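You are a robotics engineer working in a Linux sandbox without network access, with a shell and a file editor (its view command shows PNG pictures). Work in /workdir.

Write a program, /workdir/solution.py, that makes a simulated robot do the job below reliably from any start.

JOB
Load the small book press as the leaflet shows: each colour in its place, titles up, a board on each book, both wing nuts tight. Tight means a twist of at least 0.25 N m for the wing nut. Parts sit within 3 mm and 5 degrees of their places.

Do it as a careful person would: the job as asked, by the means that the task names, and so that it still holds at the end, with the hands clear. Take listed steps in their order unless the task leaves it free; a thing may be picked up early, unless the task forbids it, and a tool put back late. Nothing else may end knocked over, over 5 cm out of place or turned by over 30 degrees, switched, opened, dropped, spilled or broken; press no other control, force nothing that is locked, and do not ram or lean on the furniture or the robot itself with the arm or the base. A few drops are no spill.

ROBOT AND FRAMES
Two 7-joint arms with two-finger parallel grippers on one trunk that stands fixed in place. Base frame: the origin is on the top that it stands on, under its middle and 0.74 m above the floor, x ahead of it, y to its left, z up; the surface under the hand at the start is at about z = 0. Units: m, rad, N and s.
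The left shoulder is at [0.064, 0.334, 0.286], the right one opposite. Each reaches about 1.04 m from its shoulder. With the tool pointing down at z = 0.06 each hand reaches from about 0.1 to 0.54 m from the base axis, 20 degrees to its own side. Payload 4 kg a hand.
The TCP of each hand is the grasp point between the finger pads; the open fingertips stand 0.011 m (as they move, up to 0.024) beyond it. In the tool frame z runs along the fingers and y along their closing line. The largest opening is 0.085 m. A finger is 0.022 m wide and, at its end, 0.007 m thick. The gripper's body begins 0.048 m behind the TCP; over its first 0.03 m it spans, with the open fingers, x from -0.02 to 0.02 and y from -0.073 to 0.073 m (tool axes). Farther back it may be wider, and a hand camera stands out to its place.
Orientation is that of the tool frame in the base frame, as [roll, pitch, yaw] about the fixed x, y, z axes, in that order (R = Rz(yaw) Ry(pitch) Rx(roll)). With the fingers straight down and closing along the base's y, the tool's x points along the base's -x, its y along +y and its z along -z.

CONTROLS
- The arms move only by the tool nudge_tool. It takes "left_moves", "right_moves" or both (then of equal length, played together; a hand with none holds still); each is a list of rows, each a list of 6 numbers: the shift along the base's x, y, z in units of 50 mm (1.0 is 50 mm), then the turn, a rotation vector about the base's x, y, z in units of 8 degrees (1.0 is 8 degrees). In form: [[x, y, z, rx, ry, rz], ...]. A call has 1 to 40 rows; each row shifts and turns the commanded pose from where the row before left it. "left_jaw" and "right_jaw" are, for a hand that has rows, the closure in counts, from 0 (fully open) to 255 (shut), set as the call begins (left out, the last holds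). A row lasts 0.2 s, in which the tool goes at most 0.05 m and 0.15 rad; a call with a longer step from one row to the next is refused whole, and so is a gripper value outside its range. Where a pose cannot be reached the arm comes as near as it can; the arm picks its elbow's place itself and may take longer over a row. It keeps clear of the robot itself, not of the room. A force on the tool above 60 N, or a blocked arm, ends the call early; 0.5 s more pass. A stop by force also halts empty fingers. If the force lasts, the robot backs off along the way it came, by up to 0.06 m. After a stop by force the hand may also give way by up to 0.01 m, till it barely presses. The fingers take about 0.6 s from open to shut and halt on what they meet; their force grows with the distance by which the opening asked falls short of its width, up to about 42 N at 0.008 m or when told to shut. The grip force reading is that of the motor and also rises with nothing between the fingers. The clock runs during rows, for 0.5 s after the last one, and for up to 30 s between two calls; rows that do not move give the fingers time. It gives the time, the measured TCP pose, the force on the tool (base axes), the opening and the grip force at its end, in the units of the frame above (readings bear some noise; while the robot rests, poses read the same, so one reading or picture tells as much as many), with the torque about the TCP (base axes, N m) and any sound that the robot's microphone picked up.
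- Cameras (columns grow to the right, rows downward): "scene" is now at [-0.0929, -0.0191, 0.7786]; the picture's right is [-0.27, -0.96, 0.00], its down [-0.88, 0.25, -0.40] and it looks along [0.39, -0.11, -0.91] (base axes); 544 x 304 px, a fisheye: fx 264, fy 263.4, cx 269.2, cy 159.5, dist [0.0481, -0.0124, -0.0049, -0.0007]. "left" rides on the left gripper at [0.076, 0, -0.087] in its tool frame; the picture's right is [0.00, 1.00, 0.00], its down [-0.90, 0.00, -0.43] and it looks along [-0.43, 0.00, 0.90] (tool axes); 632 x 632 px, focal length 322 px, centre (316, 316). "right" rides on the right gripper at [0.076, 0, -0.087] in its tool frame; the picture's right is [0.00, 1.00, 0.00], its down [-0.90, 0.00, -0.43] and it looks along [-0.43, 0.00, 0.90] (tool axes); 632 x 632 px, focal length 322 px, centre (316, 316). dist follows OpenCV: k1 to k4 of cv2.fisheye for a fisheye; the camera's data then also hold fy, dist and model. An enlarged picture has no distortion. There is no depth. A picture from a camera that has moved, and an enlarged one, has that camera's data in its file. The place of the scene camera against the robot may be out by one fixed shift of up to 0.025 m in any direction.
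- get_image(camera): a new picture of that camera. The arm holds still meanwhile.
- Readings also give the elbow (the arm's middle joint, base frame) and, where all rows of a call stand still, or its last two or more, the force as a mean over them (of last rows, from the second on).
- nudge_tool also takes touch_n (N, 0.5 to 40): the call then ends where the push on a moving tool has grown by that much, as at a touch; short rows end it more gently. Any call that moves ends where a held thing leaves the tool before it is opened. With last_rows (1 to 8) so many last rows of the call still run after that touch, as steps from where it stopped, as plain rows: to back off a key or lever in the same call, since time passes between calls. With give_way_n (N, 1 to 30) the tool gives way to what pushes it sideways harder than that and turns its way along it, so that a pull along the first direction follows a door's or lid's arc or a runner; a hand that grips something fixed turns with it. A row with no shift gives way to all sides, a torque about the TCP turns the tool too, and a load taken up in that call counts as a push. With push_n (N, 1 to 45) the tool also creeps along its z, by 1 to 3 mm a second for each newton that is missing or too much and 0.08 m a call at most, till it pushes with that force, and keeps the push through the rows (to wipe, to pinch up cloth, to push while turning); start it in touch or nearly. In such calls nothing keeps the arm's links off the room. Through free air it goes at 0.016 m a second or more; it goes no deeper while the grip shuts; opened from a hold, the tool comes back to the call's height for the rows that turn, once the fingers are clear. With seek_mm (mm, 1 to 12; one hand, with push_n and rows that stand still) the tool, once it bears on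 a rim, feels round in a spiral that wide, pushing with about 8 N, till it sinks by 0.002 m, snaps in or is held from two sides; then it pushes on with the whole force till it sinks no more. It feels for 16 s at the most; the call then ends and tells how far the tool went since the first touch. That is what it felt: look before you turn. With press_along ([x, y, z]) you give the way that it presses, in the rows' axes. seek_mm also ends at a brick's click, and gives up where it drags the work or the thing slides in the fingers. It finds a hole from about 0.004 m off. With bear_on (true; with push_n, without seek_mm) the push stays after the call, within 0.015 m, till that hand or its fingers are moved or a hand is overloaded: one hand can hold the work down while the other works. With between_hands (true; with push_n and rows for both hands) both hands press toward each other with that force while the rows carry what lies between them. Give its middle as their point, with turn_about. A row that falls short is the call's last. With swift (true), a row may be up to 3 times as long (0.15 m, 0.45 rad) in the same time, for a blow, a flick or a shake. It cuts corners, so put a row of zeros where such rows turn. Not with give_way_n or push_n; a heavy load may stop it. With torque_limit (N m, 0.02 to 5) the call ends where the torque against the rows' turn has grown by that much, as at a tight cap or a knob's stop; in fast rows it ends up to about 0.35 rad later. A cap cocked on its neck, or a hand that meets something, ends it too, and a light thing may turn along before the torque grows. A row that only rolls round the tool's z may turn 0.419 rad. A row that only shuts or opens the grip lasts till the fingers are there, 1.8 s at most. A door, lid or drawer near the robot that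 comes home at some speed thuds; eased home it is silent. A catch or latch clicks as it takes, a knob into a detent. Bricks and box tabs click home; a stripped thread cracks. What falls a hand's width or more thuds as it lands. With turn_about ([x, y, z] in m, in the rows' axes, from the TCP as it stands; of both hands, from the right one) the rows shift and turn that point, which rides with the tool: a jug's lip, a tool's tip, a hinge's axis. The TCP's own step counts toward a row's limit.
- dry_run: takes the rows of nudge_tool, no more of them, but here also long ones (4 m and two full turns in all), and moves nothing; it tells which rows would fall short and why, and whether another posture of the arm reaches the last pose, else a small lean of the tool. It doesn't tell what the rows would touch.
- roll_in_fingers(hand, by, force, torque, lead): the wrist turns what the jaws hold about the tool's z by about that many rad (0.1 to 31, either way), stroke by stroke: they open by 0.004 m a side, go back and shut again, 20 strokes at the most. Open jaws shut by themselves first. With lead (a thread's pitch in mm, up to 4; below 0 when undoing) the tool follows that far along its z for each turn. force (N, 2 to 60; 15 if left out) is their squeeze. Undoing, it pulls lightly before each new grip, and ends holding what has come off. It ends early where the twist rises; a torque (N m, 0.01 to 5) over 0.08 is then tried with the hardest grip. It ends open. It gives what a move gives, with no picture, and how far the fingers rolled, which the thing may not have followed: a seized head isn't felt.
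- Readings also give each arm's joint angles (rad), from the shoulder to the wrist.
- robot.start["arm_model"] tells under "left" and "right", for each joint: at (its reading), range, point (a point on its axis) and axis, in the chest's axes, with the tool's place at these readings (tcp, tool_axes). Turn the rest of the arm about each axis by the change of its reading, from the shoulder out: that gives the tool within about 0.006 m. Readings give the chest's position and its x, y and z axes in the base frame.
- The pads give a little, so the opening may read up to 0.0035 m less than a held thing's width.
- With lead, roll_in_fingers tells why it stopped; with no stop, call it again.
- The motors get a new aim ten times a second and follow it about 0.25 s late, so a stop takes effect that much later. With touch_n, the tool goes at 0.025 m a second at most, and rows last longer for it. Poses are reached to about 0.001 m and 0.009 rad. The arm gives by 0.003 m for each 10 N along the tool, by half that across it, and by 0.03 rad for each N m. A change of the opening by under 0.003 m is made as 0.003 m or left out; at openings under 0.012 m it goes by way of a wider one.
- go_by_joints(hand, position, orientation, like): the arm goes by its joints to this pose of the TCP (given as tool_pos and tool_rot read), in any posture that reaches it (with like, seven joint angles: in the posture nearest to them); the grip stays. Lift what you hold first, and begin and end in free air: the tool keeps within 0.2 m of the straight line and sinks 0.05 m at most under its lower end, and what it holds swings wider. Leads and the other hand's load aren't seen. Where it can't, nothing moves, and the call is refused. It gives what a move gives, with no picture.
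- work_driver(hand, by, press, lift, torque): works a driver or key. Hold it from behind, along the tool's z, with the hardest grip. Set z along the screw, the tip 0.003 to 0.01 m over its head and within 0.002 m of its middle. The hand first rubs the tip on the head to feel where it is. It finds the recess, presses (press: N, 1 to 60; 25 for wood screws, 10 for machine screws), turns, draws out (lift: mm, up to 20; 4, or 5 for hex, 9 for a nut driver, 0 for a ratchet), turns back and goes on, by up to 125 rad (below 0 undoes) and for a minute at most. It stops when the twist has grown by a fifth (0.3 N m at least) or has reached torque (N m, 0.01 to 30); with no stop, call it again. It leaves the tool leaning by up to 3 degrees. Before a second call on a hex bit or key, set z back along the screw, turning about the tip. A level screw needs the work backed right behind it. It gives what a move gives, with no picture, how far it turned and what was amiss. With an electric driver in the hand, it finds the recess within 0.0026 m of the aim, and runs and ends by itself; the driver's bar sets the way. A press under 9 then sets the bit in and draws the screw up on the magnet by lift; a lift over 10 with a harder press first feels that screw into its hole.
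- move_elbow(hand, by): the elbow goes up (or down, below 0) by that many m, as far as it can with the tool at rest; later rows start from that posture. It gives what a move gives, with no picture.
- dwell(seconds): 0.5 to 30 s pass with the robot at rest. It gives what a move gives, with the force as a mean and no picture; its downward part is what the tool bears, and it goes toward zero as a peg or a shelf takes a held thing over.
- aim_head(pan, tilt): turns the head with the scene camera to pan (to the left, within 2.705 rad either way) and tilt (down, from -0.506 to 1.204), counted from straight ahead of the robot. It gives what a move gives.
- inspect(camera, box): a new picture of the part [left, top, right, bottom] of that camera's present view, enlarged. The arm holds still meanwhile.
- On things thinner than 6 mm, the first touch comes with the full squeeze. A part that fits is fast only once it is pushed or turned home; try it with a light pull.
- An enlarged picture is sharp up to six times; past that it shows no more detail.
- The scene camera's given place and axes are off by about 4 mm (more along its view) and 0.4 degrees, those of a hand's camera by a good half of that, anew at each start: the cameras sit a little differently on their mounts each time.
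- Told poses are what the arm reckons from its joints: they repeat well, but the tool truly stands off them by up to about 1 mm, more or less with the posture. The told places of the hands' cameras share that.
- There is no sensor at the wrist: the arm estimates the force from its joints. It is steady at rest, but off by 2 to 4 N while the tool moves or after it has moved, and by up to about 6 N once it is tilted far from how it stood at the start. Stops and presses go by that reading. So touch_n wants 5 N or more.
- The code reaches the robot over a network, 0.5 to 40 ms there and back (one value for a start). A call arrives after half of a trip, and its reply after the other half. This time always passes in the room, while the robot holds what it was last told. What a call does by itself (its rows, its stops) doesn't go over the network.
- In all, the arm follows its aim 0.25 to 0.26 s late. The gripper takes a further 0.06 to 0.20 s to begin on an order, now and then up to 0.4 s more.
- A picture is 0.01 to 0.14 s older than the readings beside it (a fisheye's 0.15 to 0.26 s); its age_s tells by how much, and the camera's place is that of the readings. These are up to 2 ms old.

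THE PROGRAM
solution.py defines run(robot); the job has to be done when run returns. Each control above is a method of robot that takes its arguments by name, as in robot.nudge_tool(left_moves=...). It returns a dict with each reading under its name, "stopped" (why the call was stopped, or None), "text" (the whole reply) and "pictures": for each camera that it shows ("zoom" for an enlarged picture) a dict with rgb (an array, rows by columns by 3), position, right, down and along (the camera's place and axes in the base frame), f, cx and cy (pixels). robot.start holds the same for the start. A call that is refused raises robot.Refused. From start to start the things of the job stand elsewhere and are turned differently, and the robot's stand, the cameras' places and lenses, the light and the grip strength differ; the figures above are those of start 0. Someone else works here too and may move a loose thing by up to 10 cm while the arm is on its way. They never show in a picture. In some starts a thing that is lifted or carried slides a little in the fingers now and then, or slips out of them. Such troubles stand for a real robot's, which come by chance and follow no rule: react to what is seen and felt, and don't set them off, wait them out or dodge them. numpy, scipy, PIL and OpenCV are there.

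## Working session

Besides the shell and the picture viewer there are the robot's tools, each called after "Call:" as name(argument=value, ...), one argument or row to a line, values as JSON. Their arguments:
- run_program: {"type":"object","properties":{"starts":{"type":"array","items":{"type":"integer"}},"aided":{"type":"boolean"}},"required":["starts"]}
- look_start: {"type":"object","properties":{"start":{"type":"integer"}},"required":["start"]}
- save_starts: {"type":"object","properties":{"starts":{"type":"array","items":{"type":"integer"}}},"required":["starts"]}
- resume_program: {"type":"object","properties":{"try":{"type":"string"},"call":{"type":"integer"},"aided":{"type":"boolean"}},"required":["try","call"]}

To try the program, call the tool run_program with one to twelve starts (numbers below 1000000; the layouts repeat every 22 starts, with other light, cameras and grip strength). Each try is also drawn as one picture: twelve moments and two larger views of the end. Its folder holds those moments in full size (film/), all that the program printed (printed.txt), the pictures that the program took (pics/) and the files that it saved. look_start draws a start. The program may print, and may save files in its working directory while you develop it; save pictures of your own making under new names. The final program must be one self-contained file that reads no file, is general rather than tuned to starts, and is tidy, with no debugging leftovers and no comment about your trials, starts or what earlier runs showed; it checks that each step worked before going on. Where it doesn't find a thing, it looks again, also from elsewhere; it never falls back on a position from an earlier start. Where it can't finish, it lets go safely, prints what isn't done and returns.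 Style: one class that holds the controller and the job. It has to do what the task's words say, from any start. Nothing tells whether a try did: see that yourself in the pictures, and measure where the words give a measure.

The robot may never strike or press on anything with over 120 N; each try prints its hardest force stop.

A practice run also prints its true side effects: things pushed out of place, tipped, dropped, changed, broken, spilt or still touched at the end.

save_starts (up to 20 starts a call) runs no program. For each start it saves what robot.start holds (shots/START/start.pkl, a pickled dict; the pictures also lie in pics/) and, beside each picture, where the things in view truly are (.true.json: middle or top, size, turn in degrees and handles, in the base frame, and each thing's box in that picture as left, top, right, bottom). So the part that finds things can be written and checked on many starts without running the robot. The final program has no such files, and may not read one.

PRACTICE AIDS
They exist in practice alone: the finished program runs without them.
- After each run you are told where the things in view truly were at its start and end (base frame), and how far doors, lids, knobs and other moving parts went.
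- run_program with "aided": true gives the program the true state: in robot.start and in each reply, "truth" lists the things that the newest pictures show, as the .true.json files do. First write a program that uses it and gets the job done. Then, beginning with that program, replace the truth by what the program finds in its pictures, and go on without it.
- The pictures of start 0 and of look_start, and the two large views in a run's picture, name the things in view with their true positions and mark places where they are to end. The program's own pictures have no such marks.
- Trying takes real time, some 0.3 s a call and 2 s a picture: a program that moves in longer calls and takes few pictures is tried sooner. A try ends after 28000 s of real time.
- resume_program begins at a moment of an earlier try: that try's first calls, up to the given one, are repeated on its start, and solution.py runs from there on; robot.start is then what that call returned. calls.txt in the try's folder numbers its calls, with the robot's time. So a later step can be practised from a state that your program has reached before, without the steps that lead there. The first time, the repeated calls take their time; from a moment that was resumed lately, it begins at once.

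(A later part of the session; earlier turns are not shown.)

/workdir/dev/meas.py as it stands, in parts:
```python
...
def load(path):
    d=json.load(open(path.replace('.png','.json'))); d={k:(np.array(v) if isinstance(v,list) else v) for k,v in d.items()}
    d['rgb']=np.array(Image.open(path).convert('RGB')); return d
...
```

```bash
cd /workdir && cat src/c_fit.py src/d_find.py
```

```text
# ---------------------------------------------------------------- fitting a model to pictures
# A model is an array with a row for each point on an edge: place (3), direction (3), kind and
# the number of its stroke. Outlines run anticlockwise, so that the inside is on their left.

STEP, LIGHT, DARK, LINE = range(4)  # any change; inside lighter; inside darker; a thin line


def stroke(a, b, kind=STEP, pitch=1.5 * MM):
    a, b = np.asarray(a, float), np.asarray(b, float)
    length = np.linalg.norm(b - a)
    n = max(3, int(length / pitch))
    points = a + np.linspace(0.06, 0.94, n)[:, None] * (b - a)
    return np.c_[points, np.tile((b - a) / length, (n, 1)), np.full(n, kind)]


def corners(half_x, half_y, z, x=0.0, y=0.0):
    return np.array([[x - half_x, y - half_y, z], [x + half_x, y - half_y, z],
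                     [x + half_x, y + half_y, z], [x - half_x, y + half_y, z]])


def outline(points, kind=STEP, pitch=1.5 * MM):
    return [stroke(a, b, kind, pitch) for a, b in zip(points, np.roll(points, -1, 0))]


def arc(radius, z, kind=STEP, x=0.0, start=0.0, span=2 * np.pi, n=48):
    a = start + (np.arange(n) + 0.5) * span / n
    return np.c_[x + radius * np.cos(a), radius * np.sin(a), np.full(n, z),
                 -np.sin(a), np.cos(a), np.zeros(n), np.full(n, kind)]


def join(strokes):
    return np.vstack([np.c_[s, np.full(len(s), k)] for k, s in enumerate(strokes)])


def pixels(view, points):
    """Where points of the camera's frame lie in the picture."""
    return view.centre + view.f * points[..., :2] / np.maximum(points[..., 2:], 1e-3)


def sample(image, uv):
    uv = uv.astype(np.float32)
    return cv2.remap(image, uv[..., 0], uv[..., 1], cv2.INTER_LINEAR, borderMode=cv2.BORDER_REPLICATE)


def in_sight(view, uv, margin=2):
    size = np.array(view.image.shape[1::-1])
    inside = np.all((uv >= margin) & (uv < size - 1 - margin), -1)
    at = np.clip(np.rint(uv).astype(int), 0, size - 1)
    return inside & view.clear[at[..., 1], at[..., 0]]


def find_edges(view, pose, model, reach):
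    """Looks across each of the model's edges, as far as reach, for its like in the picture."""
    to_camera = inv(view.camera) @ pose
    rows = model(inv(to_camera)[:3, 3])
    points = carry(to_camera, rows[:, :3])
    uv = pixels(view, points)
    along = pixels(view, points + 1e-4 * rows[:, 3:6] @ to_camera[:3, :3].T) - uv
    along /= np.linalg.norm(along, axis=1, keepdims=True) + 1e-12
    seen = in_sight(view, uv)
    rows, uv, along, depth = rows[seen], uv[seen], along[seen], points[seen, 2]
    if len(rows) < 8:
        return None
    across = np.c_[-along[:, 1], along[:, 0]]
    scale = view.f / np.median(depth)
    span = max(2.5, reach * scale)
    step = max(0.5, span / 16)
    blur = float(np.round(max(0.8, step), 1))
    if blur not in view.blurred:
        view.blurred[blur] = cv2.GaussianBlur(view.image, (0, 0), blur)
    lag = max(1, int(round(1.0 / step)))
    wide = max(lag, int(round(max(1.5, 0.6 * MM * scale) / step)))
    n = int(np.ceil(span / step))
    offsets = np.arange(-n - wide, n + wide + 1) * step
    line = uv[:, None] + offsets[None, :, None] * across[:, None]
    side = max(1.0, min(0.4 * MM * scale, 2.0)) * along[:, None]
    profile = sum(sample(view.blurred[blur], line + k * side) for k in (-1, 0, 1)) / 3

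    def shifted(k):
        return profile[:, wide + k:wide + k + 2 * n + 1]

    change = (shifted(-lag) - shifted(lag)) / (shifted(0).mean(-1, keepdims=True).mean(1, keepdims=True) + 20)
    bump = (2 * shifted(0) - shifted(-wide) - shifted(wide)).mean(-1) / (shifted(0).mean((1, 2))[:, None] + 20)
    kind = rows[:, 6:7]
    response = np.select([kind == STEP, kind == LIGHT, kind == DARK],
                         [np.sqrt((change ** 2).mean(-1)), change.mean(-1), -change.mean(-1)],
                         bump * np.sign(bump[:, n // 2:n + n // 2 + 1].max(1).mean()
                                        + bump[:, n // 2:n + n // 2 + 1].min(1).mean()))
    response = np.maximum(response, 0)
    pooled = response.copy()
    for number in np.unique(rows[:, 7]):
        own = rows[:, 7] == number
        pooled[own] = cv2.blur(np.sqrt(response[own]), (1, 5), borderType=cv2.BORDER_REPLICATE) ** 2
    peaks = (pooled[:, 1:-1] >= pooled[:, :-2]) & (pooled[:, 1:-1] > pooled[:, 2:])
    near = np.exp(-1.5 * (np.arange(1 - n, n) / n) ** 2)
    best = np.argmax(np.sqrt(pooled[:, 1:-1]) * peaks * near, 1) + 1
    each = np.arange(len(rows))
    left, top, right = (pooled[each, best + k] for k in (-1, 0, 1))
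    fine = np.clip(0.5 * (left - right) / np.minimum(left - 2 * top + right, -1e-9), -0.5, 0.5)
    found = peaks.any(1) & (top > 0.018)
    return SimpleNamespace(points=rows[:, :3], stroke=rows[:, 7], across=across, scale=scale,
                           weight=found * np.minimum(1, top / 0.06),
                           at=uv + ((best - n + fine) * step)[:, None] * across)


def misses(view, pose, edges):
    """How far (m) the model's edges lie from those found, and how that changes with the model's
    pose and with the camera's, each moved in its own frame."""
    to_camera = inv(view.camera) @ pose
    points = carry(to_camera, edges.points)
    miss = np.sum((pixels(view, points) - edges.at) * edges.across, 1) / edges.scale
    slope = np.c_[edges.across, -np.sum(edges.across * points[:, :2], 1) / points[:, 2]]
    slope *= view.f / points[:, 2:] / edges.scale
    own = slope @ to_camera[:3, :3]
    return miss, np.c_[own, np.cross(edges.points, own)], -np.c_[slope, np.cross(points, slope)]


def fit(views, pose, model, freedom, reach=4 * MM, mount_freedom=None):
    """Moves a model onto its edges in the pictures. Freedom is how far the pose may be wrong, in
    its own frame. With mount_freedom the camera's place on the hand is put right as well."""
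    first, mend = pose, np.eye(4)
    told = [view.camera for view in views]
    spread = np.r_[freedom, np.full(6, 1e-9) if mount_freedom is None else mount_freedom]
    grain = max(0.12 * MM, 0.45 * np.linalg.norm(told[0][:3, 3] - pose[:3, 3]) / views[0].f)
    support = 0.0
    reaches = [r for r in reach * 0.6 ** np.arange(8) if r > 0.7 * MM] + [0.7 * MM] * 2
    for reach in reaches:
        found = [(view, edges) for view in views if (edges := find_edges(view, pose, model, reach))]
        if not found:
            return SimpleNamespace(pose=pose, support=0.0, mend=mend, doubt=spread[:6])
        weight = np.concatenate([edges.weight for _, edges in found])
        for soft in np.maximum(grain, reach * np.array([0.5, 0.3, 0.2, 0.15])):
            miss, by_pose, by_mount = (np.concatenate(x) for x in zip(*(misses(v, pose, e) for v, e in found)))
            trust = weight / (1 + (miss / soft) ** 2) ** 2 / (5 * soft) ** 2
            slope = np.c_[by_pose, by_mount]
            gone = np.concatenate([np.r_[d[:3, 3], rotvec(d)] for d in (inv(first) @ pose, mend)])
            stiffness = slope.T @ (slope * trust[:, None]) + np.diag(spread ** -2.0)
            change = -np.linalg.solve(stiffness, slope.T @ (trust * miss) + gone / spread ** 2)
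            pose, mend = pose @ screw(change[:3], change[3:6]), mend @ screw(change[6:9], change[9:])
            for view, camera in zip(views, told):
                view.camera = camera @ mend
        support = np.mean((weight > 0) * (np.abs(miss) < 2.5 * grain))
    return SimpleNamespace(pose=pose, support=support, mend=mend,
                           doubt=np.sqrt(np.diag(inv(stiffness)))[:6])


# ---------------------------------------------------------------- the models

def kind_of(name):
    return "book" if name in BOOKS else name


def box_edges(size, eye, y=0.0, z=0.0, rounding=0.3 * MM, pitch=1.5 * MM):
    """A box's top edges, and the bottom edges of the sides that face the eye."""
    half = size[:2] / 2 - 0.4 * rounding
    top = outline(corners(*half, z + size[2] - 0.4 * rounding, y=y), pitch=pitch)
    foot = outline(corners(*half, z + 0.4 * rounding, y=y), pitch=pitch)
    facing = np.array([y - eye[1], eye[0], eye[1] - y, -eye[0]]) - half[[1, 0, 1, 0]]
    shown = facing * size[2] / max(eye[2] - z, 0.01) > 0.5 * MM
    return top, foot, shown


def slab_model(kind):
    def model(eye):
        top, foot, shown = box_edges(SIZE[kind], eye, pitch=3 * MM if kind == "beam" else 1.5 * MM)
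        strokes = top + [edge for edge, s in zip(foot, shown) if s]
        if kind == "beam":
            strokes += [arc(4.85 * MM, SIZE[kind][2], DARK, x) for x in (-POST_X, POST_X)]
        return join(strokes)
    return model


def cover_model(eye):
    """A book's front cover with its printed border."""
    z = SIZE["book"][2]
    return join(outline(corners(20.15 * MM, 30.65 * MM, z, x=1.45 * MM), LINE, 1 * MM)
                + outline(corners(25.85 * MM, 35.8 * MM, z - 0.2 * MM), STEP, 2.5 * MM))


def collar_model(eye):
    radius, height = SIZE["collar"][0] / 2, SIZE["collar"][2]
    toward = np.arctan2(eye[1], eye[0])
    return join([arc(radius, height), arc(4.5 * MM, height, n=32),
                 arc(radius, 0, start=toward - 1, span=2, n=16)])


def nut_model(eye):
    toward = np.arctan2(eye[1], eye[0])
    strokes = [arc(HUB_RADIUS, HUB_HEIGHT, start=a + 0.4, span=np.pi - 0.8, n=24) for a in (0, np.pi)]
    strokes += [arc(4.3 * MM, HUB_HEIGHT, n=32), arc(HUB_RADIUS, 0, start=toward - 1, span=2, n=20)]
    for side in (-1, 1):
        for face in (-1, 1):
            rim = np.c_[side * WING[:, 0], np.full(len(WING), face * 2.2 * MM), WING[:, 1]]
            for a, b in zip(rim, rim[1:]):
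                outward = np.cross(b - a, [0, -side, 0]) * -1
                if face * (eye[1] - a[1]) > 0 or outward @ (eye - a) > 0:
                    strokes.append(stroke(a, b, pitch=1.2 * MM))
    wings = [([x - 5 * MM, -2 * MM, 10 * MM], [x + 5 * MM, 2 * MM, 22 * MM]) for x in (-16 * MM, 16 * MM)]
    return unhidden(join(strokes), eye, wings)


def post_strokes(eye, x, low):
    """A post's two flanks from the height low up, and its tip."""
    toward = np.arctan2(eye[1], eye[0] - x)
    flank = 3.9 * MM * np.array([-np.sin(toward), np.cos(toward), 0])
    strokes = [arc(3 * MM, POST_TOP, x=x, n=24),
               arc(POST_RADIUS, POST_TOP - 2 * MM, x=x, start=toward + 1.3, span=2 * np.pi - 2.6, n=20)]
    if np.hypot(eye[1], eye[0] - x) > 3 * POST_RADIUS:
        strokes += [stroke([x, 0, low] + k * flank, [x, 0, POST_TOP - 3 * MM] + k * flank, pitch=2 * MM)
                    for k in (-1, 1)]
    return strokes


def patch_strokes(x):
    return outline(corners(*PATCH / 2, BASE[2] + 0.2 * MM, x=x), LIGHT)


def fence_box():
    return ([-FENCE[0] / 2, FENCE_Y - FENCE[1] / 2, BASE[2]],
            [FENCE[0] / 2, FENCE_Y + FENCE[1] / 2, BASE[2] + FENCE[2]])


def patches_model(eye):
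    return unhidden(join(patch_strokes(-STACK_X) + patch_strokes(STACK_X)), eye, [fence_box()])


def press_model(load):
    """The press's edges that show beside its load, a list of boxes in its frame."""
    def model(eye):
        top, foot, shown = box_edges(BASE, eye, rounding=1.5 * MM, pitch=2.5 * MM)
        strokes = [low if s else high for high, low, s in zip(top, foot, shown)]
        top, foot, shown = box_edges(FENCE, eye, FENCE_Y, BASE[2], 0.8 * MM, 2.5 * MM)
        strokes += [low if s else high for high, low, s in zip(top, foot, shown)]
        for side in (-1, 1):
            strokes += post_strokes(eye, side * POST_X, BASE[2] + 10 * MM)
            if not any(low[0] < side * STACK_X < high[0] for low, high in load):
                strokes += patch_strokes(side * STACK_X)
        return unhidden(join(strokes), eye, load + [fence_box()])
    return model


def unhidden(rows, eye, boxes):
    """The rows of a model that none of the boxes hides from the eye."""
    ray = eye - rows[:, :3]
    ray[np.abs(ray) < 1e-9] = 1e-9
    keep = np.ones(len(rows), bool)
    for low, high in boxes:
        a, b = (np.add(low, 0.5 * MM) - rows[:, :3]) / ray, (np.add(high, -0.5 * MM) - rows[:, :3]) / ray
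        keep &= np.maximum(np.minimum(a, b).max(1), 0) >= np.maximum(a, b).min(1)
    return rows[keep]


MODELS = {"book": cover_model, "board": slab_model("board"), "beam": slab_model("beam"),
          "collar": collar_model, "nut": nut_model}


# ---------------------------------------------------------------- searching a picture

def grid(xs, ys, z):
    return np.array([[x, y, z] for x in xs for y in ys])


def stencil(name, load=()):
    """What a search looks for: edges, points of known colours, the yaws to try and its grain."""
    kind = kind_of(name)
    if kind == "press":
        top = BASE[2] + FENCE[2]
        edges = outline(corners(*BASE[:2] / 2, BASE[2]), pitch=20 * MM)
        edges += outline(corners(*FENCE[:2] / 2, top, y=FENCE_Y), pitch=15 * MM)[::2]
        if not load:
            edges += [edge[::8] for x in (-STACK_X, STACK_X) for edge in patch_strokes(x)]
        colours = {"base": grid(np.array([-110, -85, 85, 110]) * MM, np.array([-45, -25, 25]) * MM, BASE[2]),
                   "fence": grid(np.linspace(-60, 60, 7) * MM, [FENCE_Y], top)}
        return np.vstack(edges), colours, np.arange(0, 360, 3) * DEG, 2.5 * MM
    x, y, z = SIZE[kind]
    if kind == "collar":
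        edges = np.vstack([arc(x / 2, z, n=20), arc(4.5 * MM, z, n=12)])
        return edges, {name: arc(8.5 * MM, z, n=8)[:, :3]}, [0.0], 1 * MM
    if kind == "nut":
        edges = np.vstack([arc(HUB_RADIUS, HUB_HEIGHT, start=a + 0.6, span=np.pi - 1.2, n=5) for a in (0, np.pi)]
                          + [arc(4.3 * MM, HUB_HEIGHT, n=8)])
        wings = grid(np.array([-20, -17, -14, 14, 17, 20]) * MM, [0], 18 * MM)
        hub = arc(7.5 * MM, HUB_HEIGHT, n=6)[:, :3]
        return edges, {name: np.vstack([hub, wings])}, np.arange(0, 180, 12) * DEG, 1.2 * MM
    edges = np.vstack(outline(corners(x / 2, y / 2, z), pitch=max(x, y) / 10))
    inside = grid(np.array([-0.3, -0.15, 0.15, 0.3]) * x, np.array([-0.32, 0, 0.32]) * y, z)
    return edges, {name: inside}, np.arange(0, 180, 3 if kind == "beam" else 6) * DEG, 2 * MM


def tint(view, rgb):
    tone = np.log(rgb + 6.0)
    return np.stack([tone[..., 0] - tone[..., 1], tone[..., 2] - tone[..., 1]], -1) - view.cast


def likeness(tints, name):
    """From 0 to 1, how well tints match a named colour."""
    a, b, least, most = TINTS[name]
    own = np.array([a, b], np.float32)
    nearest = np.clip(tints @ own / (own @ own), least, most)[..., None] * own
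    spread = 0.1 + 0.12 * np.linalg.norm(nearest, axis=-1)
    return 1 / (1 + (np.linalg.norm(tints - nearest, axis=-1) / spread) ** 4)


def colours_at(view, pose, points):
    """The picture's colours at points of a pose's frame, and which of them are in sight."""
    points = carry(inv(view.camera) @ pose, points)
    uv = pixels(view, points)
    return sample(view.image, uv.reshape(-1, uv.shape[-2], 2)).reshape(points.shape), in_sight(view, uv)


def search(view, name, level, middle, half, load=(), most=8):
    """Likely poses of a thing that rests on a level, within half of middle, with their scores."""
    edges, colours, yaws, grain = stencil(name, load)
    pad = int(np.linalg.norm(edges[:, :2], axis=1).max() / grain) + 14
    nx, ny = (2 * (np.asarray(half) / grain).astype(int) + 1) * np.ones(2, int)
    xs, ys = (middle[k] + (np.arange(n + 2 * pad) - pad - n // 2) * grain for k, n in enumerate((nx, ny)))
    blur = 0.4 * grain * view.f / abs(view.camera[2, 3] - level)
    soft = SimpleNamespace(**{**vars(view), "image": cv2.GaussianBlur(view.image, (0, 0), max(blur, 0.3))})
    plans = {}

    def plan(z):
        if z not in plans:
            plans[z] = colours_at(soft, frame(z=level + z), np.dstack([*np.meshgrid(xs, ys), np.zeros((len(ys), len(xs)))]))
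        return plans[z]

    def contrasts(z):
        rgb, seen = plan(z)
        tone = cv2.GaussianBlur(np.log(rgb + 15.0), (0, 0), 0.8)
        gx, gy = (cv2.Sobel(tone, cv2.CV_32F, *d, scale=1 / 8) for d in ((1, 0), (0, 1)))
        power = [np.sqrt(((gy * np.cos(a) - gx * np.sin(a)) ** 2).mean(-1)) for a in np.arange(8) * np.pi / 8]
        seen = cv2.erode(seen.astype(np.uint8), np.ones((5, 5), np.uint8)) > 0
        return [np.where(seen, np.maximum(power[k] - 0.7 * power[k - 4], 0) / (power[k] + 0.03), 0.15).astype(np.float32)
                for k in range(8)]

    edge_maps = {z: contrasts(z) for z in np.unique(edges[:, 2])}
    colour_maps = {(colour, z): np.where(plan(z)[1], likeness(tint(view, plan(z)[0]), colour), 0.3).astype(np.float32)
                   for colour, points in colours.items() for z in np.unique(points[:, 2])}

    def mean_of(maps, points, yaw):
        total = np.zeros((ny, nx), np.float32)
        for chart, (i, j, _) in zip(maps, np.rint(carry(frame(yaw=yaw), points) / grain).astype(int) + pad):
            total += chart[j:j + ny, i:i + nx]
        return total / len(maps)

    best, best_yaw = np.zeros((2, ny, nx), np.float32)
    for yaw in yaws:
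        bins = np.rint((np.arctan2(edges[:, 4], edges[:, 3]) + yaw) * 8 / np.pi).astype(int) % 8
        score = mean_of([edge_maps[z][k] for z, k in zip(edges[:, 2], bins)], edges[:, :3], yaw)
        for colour, points in colours.items():
            score *= 0.15 + 0.85 * mean_of([colour_maps[colour, z] for z in points[:, 2]], points, yaw)
        best_yaw[score > best] = yaw
        best = np.maximum(best, score)
    found = []
    while len(found) < most and best.max() > 0.14:
        j, i = np.unravel_index(np.argmax(best), best.shape)
        found.append((float(best[j, i]), frame(xs[i + pad], ys[j + pad], level, best_yaw[j, i])))
        cv2.circle(best, (int(i), int(j)), int(min(SIZE.get(kind_of(name), BASE)[:2]) * 0.7 / grain), 0, -1)
    return found


def lettering(view, pose):
    """How much print a book's cover shows where the title belongs, and at its other end."""
    band = grid(np.r_[-15:-5.5:0.7, 6:15.5:0.7] * MM, np.r_[9:17:0.7] * MM, SIZE["book"][2])
    amounts = []
    for turn in (0, np.pi):
        rgb, seen = colours_at(view, pose @ frame(yaw=turn), band)
        light = rgb[seen].mean(-1)
        amounts.append(np.std(light) / (np.mean(light) + 20) if seen.mean() > 0.3 else 0.0)
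    return amounts


def colour_match(view, name, pose):
    rgb, seen = colours_at(view, pose, stencil(name)[1][name])
    if seen.sum() < 3:
        return 0.0
    typical = np.median(tint(view, rgb[seen]), 0)
    own = float(likeness(typical, name))
    rivals = max(likeness(typical, other) for other in BOOKS + ("board",))
    return own if kind_of(name) not in ("book", "board") or own >= 0.8 * rivals else 0.0


def measure(view, name, pose, freedom, reach=4 * MM):
    """A part's pose from its edges, starting from a near one."""
    kind = kind_of(name)
    freedom = np.array(freedom, float)
    if kind == "collar":
        freedom[5] = 1e-6
    titled = None
    if kind == "book":
        head, foot = lettering(view, pose)
        pose = pose @ frame(yaw=np.pi * (foot > head))
        titled = max(head, foot) > 0.045 and max(head, foot) > 1.8 * min(head, foot)
    result = fit([view], pose, MODELS[kind], freedom, reach)
    result.name, result.titled, result.colour = name, titled, colour_match(view, name, result.pose)
    result.quality = result.support * result.colour
    return result
```

```bash
cd /workdir && cat dev/off.py dev/collect.py dev/t4.py dev/mont.py
```

```text
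import sys,pickle,json,os
from PIL import Image, ImageDraw
src=''.join(open('/workdir/src/'+f).read() for f in sorted(os.listdir('/workdir/src')) if f[0] in 'abcd' and f.endswith('.py'))
exec(compile(src,'src','exec'))
np.set_printoptions(precision=2,suppress=True,linewidth=170)
def mkview(p,mend=np.eye(4)):
    T=frame(*p['position']); T[:3,:3]=Rotation.from_matrix(np.array([p['right'],p['down'],p['along']]).T).as_matrix()
    return SimpleNamespace(image=p['rgb'].astype(np.float32),camera=T@mend,f=p['f'],centre=np.array([p['cx'],p['cy']])-0.5,cast=np.zeros(2,np.float32),clear=np.ones(p['rgb'].shape[:2],bool),blurred={})
def loadpic(path):
    d=json.load(open(path.replace('.png','.json'))); d['rgb']=np.array(Image.open(path).convert('RGB')); return d
def draw(view,pose,model,reach=0.7*MM,k=1):
    im=np.clip(view.image,0,255).astype(np.uint8).copy()
    im[~view.clear]=im[~view.clear]//2+np.array([60,0,0],np.uint8)
    if k!=1: im=cv2.resize(im,None,fx=k,fy=k,interpolation=cv2.INTER_CUBIC)
    e=find_edges(view,pose,model,reach)
    if e is None: return im
    m=misses(view,pose,e)[0]; uv=pixels(view,carry(inv(view.camera)@pose,e.points))
    for p,mm,w in zip(uv,m,e.weight):
        cv2.circle(im,tuple(np.rint((p+0.5)*k-0.5).astype(int)),1,(0,255,0) if w>0 and abs(mm)<0.3*MM else (255,0,255),-1)
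    return im
def sheet(ims,cols,size,out='/workdir/dev/m.png',labels=None):
    W=Image.new('RGB',(size*cols,size*((len(ims)+cols-1)//cols)))
    for k,i in enumerate(ims):
        i=Image.fromarray(i); i=i.resize((size,int(size*i.height/i.width)),Image.LANCZOS)
        if labels: ImageDraw.Draw(i).text((3,3),str(labels[k]),fill=(255,255,0))
        W.paste(i,((k%cols)*size,(k//cols)*size))
    W.save(out)
def show(T): return 'xyz %s rot %s'%(T[:3,3]*1000,Rotation.from_matrix(T[:3,:3]).as_euler('xyz',degrees=True))
def bystroke(view,pose,model,reach=1*MM):
    e=find_edges(view,pose,model,reach); m=misses(view,pose,e)[0]
    return {int(s):round(float(np.median(m[e.stroke==s]))*1000,2) for s in np.unique(e.stroke)}
import pickle
class D:
    def __init__(s,robot):
        s.robot=robot; s.state=robot.start; s.log=[]
        s.mount={}
        for h in('left','right'):
            s.mount[h]=inv(s.tool(h))@s.told(robot.start['pictures'][h])
    def told(s,p):
        T=frame(*p['position']); T[:3,:3]=Rotation.from_matrix(np.array([p['right'],p['down'],p['along']]).T).as_matrix(); return T
    def tool(s,h):
        T=frame(*s.state[h+'_tool_pos']); T[:3,:3]=Rotation.from_euler('xyz',s.state[h+'_tool_rot']).as_matrix(); return T
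    def az(s,h,T): return np.arctan2(T[1,3]-(0.33 if h=='left' else -0.33),T[0,3]-0.06)
    def go(s,h,T,jaw=None):
        A=s.tool(h); j7=s.state[h+'_joint angles'][6]*(1 if h=='left' else -1)
        j7*= 1
        cur=-j7+s.az(h,A)
        want=wrap(yaw_of(T)-s.az(h,T))+s.az(h,T)
        turn=wrap(yaw_of(T)-yaw_of(A)); turn+=2*np.pi*np.round((want-cur-turn)/2/np.pi)
        rest=rotvec(T@inv(frame(yaw=turn)@A))
        d=T[:3,3]-A[:3,3]
        n=int(max(1,np.ceil(np.linalg.norm(d)/0.04),np.ceil(abs(turn)/0.14)))
        rows=[];prev=A
        for k in range(1,n+1):
            P=screw([0,0,0],rest*k/n)@frame(yaw=turn*k/n)@A; P[:3,3]=A[:3,3]+d*k/n
            rows.append([float(x) for x in np.r_[(P[:3,3]-prev[:3,3])/0.05,rotvec(P@inv(prev))/(8*DEG)]]); prev=P
        rows.append([0]*6)
        for k in range(0,len(rows),40):
            a={h+'_moves':rows[k:k+40]}
            if jaw is not None: a[h+'_jaw']=jaw
            s.state=s.robot.nudge_tool(**a)
        E=s.tool(h); e=np.linalg.norm(E[:3,3]-T[:3,3])
        s.log.append(('move',h,T,E,s.state[h+'_joint angles'],s.state['stopped']))
        if e>0.004 or s.state['stopped']: print('off',h,round(e,4),s.state['stopped'])
    def pic(s,h,tag,pt=None,half=None):
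        if pt is None: r=s.robot.get_image(camera=h); p=r['pictures'][h]
        else:
            q=carry(inv(s.tool(h)@s.mount[h]),pt); u=316+322*q[0]/q[2]; v=316+322*q[1]/q[2]; r=int(min(316,max(53,322*half/q[2])))
            u=int(np.clip(u,r,632-r)); v=int(np.clip(v,r,632-r))
            r=s.robot.inspect(camera=h,box=[u-r,v-r,u+r,v+r]); p=r['pictures']['zoom']
        s.log.append(('pic',h,tag,p,s.mount[h],r.get('truth')))
def run(robot):
    d=D(robot); th=robot.start['truth']; th=th['things'] if isinstance(th,dict) else th
    def get(n): return [frame(t['centre'][0],t['centre'][1],0,t['yaw']*DEG) for t in th if t['name']==n]
    press=get('small book press')[0]
    for h,y in(('left',0.25),('right',-0.25)):
        d.go(h,frame(0.33,y,0.31,yaw_of(d.tool(h)))@DOWN)
        d.go(h,frame(0.33,y,0.31,0)@DOWN); d.pic(h,'survey')
    px,py=press[:2,3]
    for h,sg in(('left',1),('right',-1)):
        o='right' if h=='left' else 'left'
        d.go(o,frame(0.33,py-sg*0.36,0.27,0)@DOWN)
        az=d.az(h,press)
        for k,(a,z) in enumerate(((-2.1,0.18),(-0.7,0.18),(0.7,0.18),(2.1,0.18),(0,0.3))):
            if k==0: d.go(h,frame(px,py,0.25,az-1)@DOWN)
            d.go(h,frame(px,py,z,az+a)@DOWN); d.pic(h,'cal',[px,py,0.016],0.095)
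        d.go(h,frame(px,py,0.2,az)@DOWN); d.pic(h,'press')
        if h=='left':
            d.go(h,frame(0.33,py+0.3,0.2,0)@DOWN)
            b=get('miniature book')
            for i in (0,3):
                d.go(h,frame(b[i][0,3]-0.025,b[i][1,3],0.09,0)@DOWN); d.pic(h,'book',carry(b[i],[0,0,0.018]),0.06)
            c=get('steel collar')
            p=carry(c[1],[0,0,0.013]); d.go(h,frame(p[0]-0.03,p[1],0.08,0)@DOWN); d.pic(h,'collar',p,0.03); d.pic(h,'small')
            p=carry(c[1],[0.06,0,0.016]); d.go(h,frame(p[0]-0.03,p[1],0.08,0)@DOWN); d.pic(h,'nut',p,0.035)
            d.go(h,frame(0.33,py+0.3,0.2,0)@DOWN)
        else:
            d.go(h,frame(0.33,py-0.3,0.2,0)@DOWN)
            b=get('pressing board')
            for i in (0,4):
                d.go(h,frame(b[i][0,3]-0.025,b[i][1,3],0.09,0)@DOWN); d.pic(h,'board',carry(b[i],[0,0,0.013]),0.06)
            b=get('press beam')[0]
            d.go(h,frame(b[0,3]-0.03,b[1,3],0.11,0)@DOWN); d.pic(h,'beam')
            r=robot.dry_run(right_moves=[[0,0,1,0,0,0],[0,0,0,0,0,20],[12,0,0,0,0,0]]); print({k:v for k,v in r.items() if k!='truth'})
    pickle.dump(d.log,open('data.pkl','wb'))
from off import *
import time
mends=pickle.load(open('mends.pkl','rb'))
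ims=[]
for run in('007_start3','007_start7'):
    L=[e for e in pickle.load(open(f'/workdir/runs/{run}/data.pkl','rb')) if e[0]=='pic']
    for e in L:
        if e[2]!='survey': continue
        v=mkview(e[3],mends[run,e[1]]); v.cast=np.zeros(2,np.float32); v.clear[365:]=False
        mid=[0.33,v.camera[1,3]]
        print(run,e[1])
        for name in('press',)+BOOKS+('board','beam','collar','nut'):
            t=time.time(); c=search(v,name,0 if name=='press' else 0.003,mid,[0.22,0.4]); t=time.time()-t
            out=[]
            for s,P in c:
                if name=='press': r=fit([v],P,press_model([]),[.01,.01,.001,.002,.002,.1],5*MM); r.colour=1; r.titled=None
                else: r=measure(v,name,P,[.005,.005,.003,.01,.01,.15],3*MM)
                out.append('(%d,%d,%d|%.2f s%.2f c%.1f%s)'%(r.pose[0,3]*1000,r.pose[1,3]*1000,yaw_of(r.pose)/DEG,s,r.support,r.colour,'T' if r.titled else ''))
            print('  %-6s %.1fs'%(name,t),' '.join(out[:7]))
import sys
from PIL import Image, ImageDraw
def mont(files,out,cols=2,rot=False,size=None):
    ims=[Image.open(f).convert('RGB') for f in files]
    if rot: ims=[i.rotate(180) for i in ims]
    if size: ims=[i.resize((size,int(size*i.height/i.width)),Image.LANCZOS) for i in ims]
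    w=max(i.width for i in ims);h=max(i.height for i in ims)
    W=Image.new('RGB',(w*cols,h*((len(ims)+cols-1)//cols)))
    for k,(i,f) in enumerate(zip(ims,files)):
        ImageDraw.Draw(i).text((3,3),f.split('/')[-1],fill=(255,255,0))
        W.paste(i,((k%cols)*w,(k//cols)*h))
    W.save(out)
if __name__=='__main__':
    import argparse
    a=argparse.ArgumentParser();a.add_argument('out');a.add_argument('files',nargs='+');a.add_argument('-c',type=int,default=2);a.add_argument('-r',action='store_true');a.add_argument('-s',type=int)
    a=a.parse_args(); mont(a.files,a.out,a.c,a.r,a.s)
```

View /workdir/start0/pics/000_scene.png

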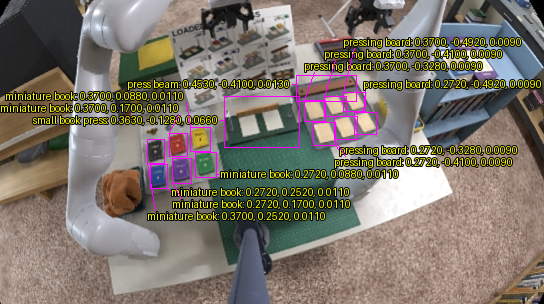

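```bash
cd /workdir && ls runs/007_start3/pics | head -60 && cat shots/3/pics/*scene.true.json | head -c 5000; python3 - <<'E'
import pickle
s=pickle.load(open('/workdir/shots/3/start.pkl','rb'))
print(s.keys())
print(s['arm_model'])
E
```

```text
000_left.json
000_left.png
000_right.json
000_right.png
000_scene.json
000_scene.png
006_left.json
006_left.png
010_right.json
010_right.png
015_zoom.json
015_zoom.png
017_zoom.json
017_zoom.png
020_zoom.json
020_zoom.png
022_zoom.json
022_zoom.png
025_zoom.json
025_zoom.png
027_left.json
027_left.png
031_zoom.json
031_zoom.png
033_zoom.json
033_zoom.png
035_zoom.json
035_zoom.png
036_left.json
036_left.png
038_zoom.json
038_zoom.png
045_zoom.json
045_zoom.png
047_zoom.json
047_zoom.png
050_zoom.json
050_zoom.png
052_zoom.json
052_zoom.png
055_zoom.json
055_zoom.png
057_right.json
057_right.png
061_zoom.json
061_zoom.png
063_zoom.json
063_zoom.png
065_right.json
065_right.png
{"time_s": 0.0, "things": [{"name": "small book press", "centre": [0.352, 0.204, 0.066], "size": [0.24, 0.11, 0.132], "yaw": -38.0, "tilt": 0, "foot_top_z": [0.0, 0.132], "box": [294, 100, 373, 145]}, {"name": "miniature book", "centre": [0.37, 0.47, 0.011], "size": [0.052, 0.072, 0.014], "yaw": -88.0, "tilt": 0, "foot_top_z": [0.004, 0.018], "box": [268, 67, 291, 87]}, {"name": "pressing board", "centre": [0.259, -0.026, 0.009], "size": [0.056, 0.074, 0.009], "yaw": -91.0, "tilt": 0, "foot_top_z": [0.004, 0.013], "box": [353, 175, 381, 204]}, {"name": "miniature book", "centre": [0.272, 0.552, 0.011], "size": [0.052, 0.072, 0.014], "yaw": -93.0, "tilt": 0, "foot_top_z": [0.004, 0.018], "box": [238, 69, 257, 89]}, {"name": "pressing board", "centre": [0.26, -0.108, 0.009], "size": [0.056, 0.074, 0.009], "yaw": -88.0, "tilt": 0, "foot_top_z": [0.004, 0.013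], "box": [372, 192, 400, 222]}, {"name": "miniature book", "centre": [0.272, 0.388, 0.011], "size": [0.052, 0.072, 0.014], "yaw": -89.0, "tilt": 0, "foot_top_z": [0.004, 0.018], "box": [264, 95, 289, 117]}, {"name": "pressing board", "centre": [0.262, -0.19, 0.009], "size": [0.056, 0.074, 0.009], "yaw": -86.0, "tilt": 0, "foot_top_z": [0.004, 0.013], "box": [391, 208, 418, 239]}, {"name": "miniature book", "centre": [0.37, 0.388, 0.011], "size": [0.052, 0.072, 0.014], "yaw": -88.0, "tilt": 0, "foot_top_z": [0.004, 0.018], "box": [284, 80, 308, 101]}, {"name": "pressing board", "centre": [0.357, -0.024, 0.009], "size": [0.056, 0.074, 0.009], "yaw": -91.0, "tilt": 0, "foot_top_z": [0.004, 0.013], "box": [372, 156, 395, 182]}, {"name": "miniature book", "centre": [0.272, 0.47, 0.011], "size": [0.052, 0.072, 0.014], "yaw": -93.0, "tilt": 0, "foot_top_z": [0.004, 0.018], "box": [248, 82, 273, 104]}, {"name": "pressing board", "centre": [0.358, -0.106, 0.009], "size": [0.056, 0.074, 0.009], "yaw": -88.0, "tilt": 0, "foot_top_z": [0.004, 0.013], "box": [389, 171, 414, 199]}, {"name": "miniature book", "centre": [0.37, 0.552, 0.011], "size": [0.052, 0.072, 0.014], "yaw": -89.0, "tilt": 0, "foot_top_z": [0.004, 0.018], "box": [252, 57, 275, 75]}, {"name": "pressing board", "centre": [0.36, -0.188, 0.009], "size": [0.056, 0.074, 0.009], "yaw": -86.0, "tilt": 0, "foot_top_z": [0.004, 0.013], "box": [408, 186, 431, 215]}, {"name": "press beam", "centre": [0.441, -0.104, 0.013], "size": [0.236, 0.034, 0.018], "yaw": -89.0, "tilt": 0, "foot_top_z": [0.004, 0.022], "box": [385, 140, 442, 196]}, {"name": "steel collar", "centre": [0.45, 0.495, 0.009], "size": [0.024, 0.024, 0.009], "yaw": -90.0, "tilt": 0, "foot_top_z": [0.004, 0.013]}, {"name": "steel collar", "centre": [0.45, 0.445,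 0.009], "size": [0.024, 0.024, 0.009], "yaw": -90.0, "tilt": 0, "foot_top_z": [0.004, 0.013]}]}dict_keys(['stopped', 'text', 'clock', 'left_tool_pos', 'left_tool_rot', 'left_contact_force', 'left_wrist_torque', 'left_grip_width', 'left_grip_force', 'left_joint angles', 'left_elbow', 'right_tool_pos', 'right_tool_rot', 'right_contact_force', 'right_wrist_torque', 'right_grip_width', 'right_grip_force', 'right_joint angles', 'right_elbow', 'chest position', 'chest axes', 'head pan, tilt', 'pictures', 'arm_model'])
{'left': {'at': [0.10507, 0.23178, 0.49079, 1.53554, -0.1103, 1.40132, -2.74785], 'range': [[-3.05433, 3.05433], [-2.19911, 2.19911], [-3.05433, 3.05433], [0.03491, 2.53073], [-3.05433, 3.05433], [-2.04204, 2.04204], [-3.05433, 3.05433]], 'point': [[0.06, 0.33, -0.1283], [0.0606, 0.3353, 0.0], [0.1093, 0.3366, 0.2048], [0.1597, 0.3257, 0.4089], [0.3518, 0.3985, 0.3731], [0.4483, 0.4383, 0.3553], [0.4485, 0.4381, 0.1878]], 'axis': [[0.0, 0.0, -1.0], [0.1049, 0.9945, 0.0], [0.2285, -0.0241, 0.9733], [-0.3637, 0.9252, 0.1083], [0.9106, 0.3776, -0.1682], [-0.3831, 0.9237, -0.0002], [0.0006, 0.0, -1.0]], 'slides': [False, False, False, False, False, False, False], 'tcp': [0.4486, 0.4381, 0.0458], 'tool_axes': [[-1.0, 0.0007, -0.0006], [0.0007, 1.0, 0.0], [0.0006, 0.0, -1.0]]}, 'right': {'at': [0.18256, 0.62919, -0.5236, 1.23814, 0.30648, 1.35228, 2.45358], 'range': [[-3.05433, 3.05433], [-2.19911, 2.19911], [-3.05433, 3.05433], [0.03491, 2.53073], [-3.05433, 3.05433], [-2.04204, 2.04204], [-3.05433, 3.05433]], 'point': [[0.06, -0.33, -0.1283], [0.061, -0.3353, 0.0], [0.1839, -0.3191, 0.1701], [0.3021, -0.2916, 0.3421], [0.4557, -0.1575, 0.2986], [0.5354, -0.0917, 0.2755], [0.5352, -0.0917, 0.1081]], 'axis': [[0.0, 0.0, 1.0], [-0.1815, 0.9834, 0.0], [-0.5787, -0.1068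, -0.8085], [-0.5548, 0.7782, 0.2942], [-0.7539, -0.6198, 0.2177], [-0.6351, 0.7725, -0.0002], [0.0006, 0.0007, 1.0]], 'slides': [False, False, False, False, False, False, False], 'tcp': [0.5351, -0.0918, -0.034], 'tool_axes': [[-1.0, -0.0001, 0.0006], [-0.0001, 1.0, -0.0007], [-0.0006, -0.0007, -1.0]]}}
```

```bash
cd /workdir && python3 dev/mont.py dev/m.png -c 2 runs/007_start3/pics/006_left.png runs/007_start3/pics/027_left.png runs/007_start3/pics/036_left.png runs/007_start3/pics/065_right.png
```

```text
(no output)
```

View /workdir/dev/m.png

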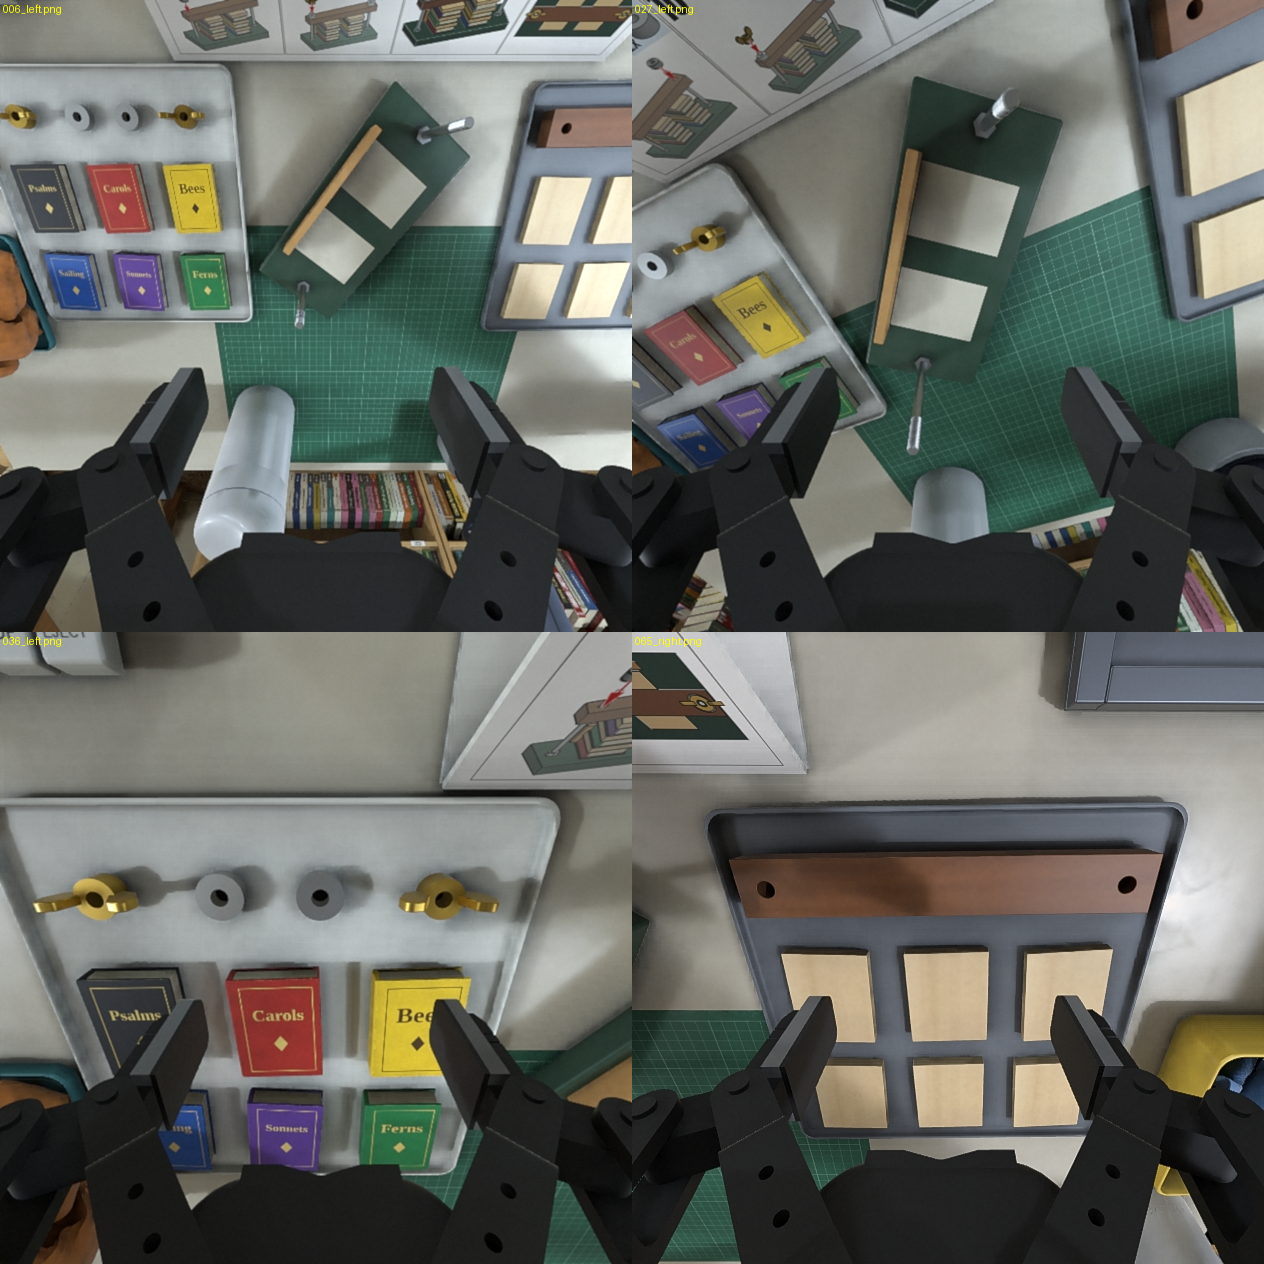

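```bash
cd /workdir && python3 - <<'E'
import json,glob,numpy as np
for s in range(22):
    T={}
    for f in glob.glob(f'shots/{s}/pics/*.true.json'):
        for t in json.load(open(f))['things']:
            T[(t['name'],tuple(t['centre']))]=t
    th=list(T.values())
    p=[t for t in th if t['name']=='small book press']
    b=np.array([t['centre'][:2]+[t['yaw']] for t in th if t['name']=='miniature book'])
    o=np.array([t['centre'][:2]+[t['yaw']] for t in th if t['name']=='pressing board'])
    be=[t['centre'][:2]+[t['yaw']] for t in th if t['name']=='press beam']
    c=[t['centre'][:2] for t in th if t['name']=='steel collar']
    print(s,[(t['centre'][:2],t['yaw']) for t in p],'books',len(b),b.min(0),b.max(0),'boards',len(o),o.min(0),o.max(0),be,c[:1])
E
```

```text
0 [([0.363, -0.128], -91.0)] books 6 [ 2.72e-01  8.80e-02 -9.30e+01] [  0.37    0.252 -88.   ] boards 6 [  0.272  -0.492 -92.   ] [  0.37   -0.328 -87.   ] [[0.453, -0.41, -90.0]] [[0.45, 0.195]]
1 [([0.328, -0.129], -129.0)] books 6 [ 2.72e-01  8.80e-02 -9.30e+01] [  0.37    0.252 -88.   ] boards 6 [  0.272  -0.492 -92.   ] [  0.37   -0.328 -87.   ] [[0.453, -0.41, -90.0]] [[0.45, 0.195]]
2 [([0.334, -0.116], 149.0)] books 6 [ 2.66e-01  8.10e-02 -9.30e+01] [  0.365   0.246 -88.   ] boards 6 [  0.27  -0.5  -92.  ] [  0.369  -0.335 -87.   ] [[0.451, -0.418, -90.0]] [[0.445, 0.188]]
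3 [([0.352, 0.204], -38.0)] books 6 [  0.272   0.388 -93.   ] [  0.37    0.552 -88.   ] boards 6 [  0.259  -0.19  -91.   ] [ 3.6e-01 -2.4e-02 -8.6e+01] [[0.441, -0.104, -89.0]] [[0.45, 0.495]]
4 [([0.306, -0.188], -23.0)] books 6 [ 2.58e-01  2.60e-02 -9.60e+01] [  0.364   0.195 -91.   ] boards 6 [   0.231   -0.546 -100.   ] [  0.351  -0.37  -95.   ] [[0.422, -0.477, -98.0]] [[0.442, 0.129]]
5 [([0.357, -0.136], 176.0)] books 6 [ 2.72e-01  3.80e-02 -9.30e+01] [  0.37    0.202 -88.   ] boards 6 [  0.268  -0.539 -92.   ] [  0.367  -0.375 -87.   ] [[0.449, -0.458, -90.0]] [[0.45, 0.145]]
6 [([0.363, -0.11], 59.0)] books 6 [ 2.72e-01  8.80e-02 -9.30e+01] [  0.37    0.252 -88.   ] boards 6 [  0.255  -0.495 -88.   ] [  0.366  -0.324 -83.   ] [[0.442, -0.4, -86.0]] [[0.45, 0.195]]
7 [([0.377, -0.128], -83.0)] books 6 [ 2.6e-01  6.8e-02 -9.1e+01] [ 0.381  0.236 92.   ] boards 6 [  0.272  -0.492 -92.   ] [  0.37   -0.328 -87.   ] [[0.453, -0.41, -90.0]] [[0.44, 0.182]]
8 [([0.364, -0.134], -92.0)] books 6 [ 2.72e-01  8.80e-02 -9.30e+01] [  0.37    0.252 -88.   ] boards 6 [  0.272  -0.492 -92.   ] [  0.37   -0.328 -87.   ] [[0.453, -0.41, -90.0]] [[0.45, 0.195]]
9 [([0.304, -0.16], 117.0)] books 6 [ 2.72e-01  3.80e-02 -9.30e+01] [  0.37    0.202 -88.   ] boards 6 [  0.258  -0.54  -89.   ] [  0.364  -0.371 -84.   ] [[0.443, -0.449, -87.0]] [[0.45, 0.145]]
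10 [([0.375, -0.13], -101.0)] books 6 [ 2.72e-01  8.80e-02 -9.30e+01] [  0.37    0.252 -88.   ] boards 6 [  0.248  -0.501 -95.   ] [  0.353  -0.332 -90.   ] [[0.432, -0.423, -93.0]] [[0.45, 0.195]]
11 [([0.339, -0.132], 28.0)] books 6 [ 2.5e-01  7.3e-02 -9.2e+01] [  0.35    0.238 -87.   ] boards 6 [  0.245  -0.479 -95.   ] [  0.351  -0.31  -90.   ] [[0.43, -0.401, -93.0]] [[0.429, 0.182]]
12 [([0.322, -0.137], -144.0)] books 6 [ 2.53e-01  7.90e-02 -9.40e+01] [  0.354   0.245 -89.   ] boards 6 [  0.272  -0.492 -92.   ] [  0.37   -0.328 -87.   ] [[0.453, -0.41, -90.0]] [[0.433, 0.184]]
13 [([0.375, -0.134], -86.0)] books 6 [ 2.55e-01  7.10e-02 -9.10e+01] [  0.359   0.239 -86.   ] boards 6 [  0.249  -0.503 -96.   ] [  0.358  -0.333 -91.   ] [[0.435, -0.427, -94.0]] [[0.435, 0.184]]
14 [([0.311, -0.128], -30.0)] books 6 [ 2.6e-01  7.9e-02 -9.6e+01] [  0.365   0.247 -91.   ] boards 6 [  0.247  -0.494 -97.   ] [  0.358  -0.322 -92.   ] [[0.434, -0.419, -95.0]] [[0.442, 0.183]]
15 [([0.329, -0.069], 25.0)] books 6 [  0.253   0.12  -93.   ] [  0.352   0.284 -88.   ] boards 6 [  0.252  -0.45  -95.   ] [  0.358  -0.281 -90.   ] [[0.437, -0.372, -93.0]] [[0.432, 0.226]]
16 [([0.372, -0.116], -85.0)] books 6 [ 2.72e-01  8.80e-02 -9.30e+01] [  0.37    0.252 -88.   ] boards 6 [  0.251  -0.498 -93.   ] [  0.353  -0.332 -88.   ] [[0.434, -0.418, -91.0]] [[0.45, 0.195]]
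17 [([0.353, -0.144], -173.0)] books 6 [ 2.51e-01  7.90e-02 -9.20e+01] [  0.351   0.245 -87.   ] boards 6 [  0.258  -0.492 -92.   ] [  0.357  -0.328 -87.   ] [[0.44, -0.41, -90.0]] [[0.43, 0.189]]
18 [([0.326, -0.156], -164.0)] books 6 [ 2.61e-01  7.30e-02 -9.40e+01] [  0.361   0.238 -89.   ] boards 6 [  0.256  -0.493 -89.   ] [  0.364  -0.323 -84.   ] [[0.442, -0.4, -87.0]] [[0.44, 0.18]]
19 [([0.351, -0.144], 177.0)] books 6 [ 2.53e-01  6.50e-02 -9.10e+01] [  0.357   0.233 -86.   ] boards 6 [  0.246  -0.498 -98.   ] [  0.361  -0.324 -93.   ] [[0.435, -0.426, -96.0]] [[0.433, 0.179]]
20 [([0.299, -0.121], -155.0)] books 6 [ 2.72e-01  8.80e-02 -9.30e+01] [  0.37    0.252 -88.   ] boards 6 [  0.257  -0.472 -95.   ] [  0.363  -0.304 -90.   ] [[0.442, -0.395, -93.0]] [[0.45, 0.195]]
21 [([0.313, -0.1], -162.0)] books 6 [ 2.54e-01  7.00e-02 -9.00e+01] [  0.362   0.239 -85.   ] boards 6 [  0.272  -0.492 -92.   ] [  0.37   -0.328 -87.   ] [[0.453, -0.41, -90.0]] [[0.435, 0.187]]
```

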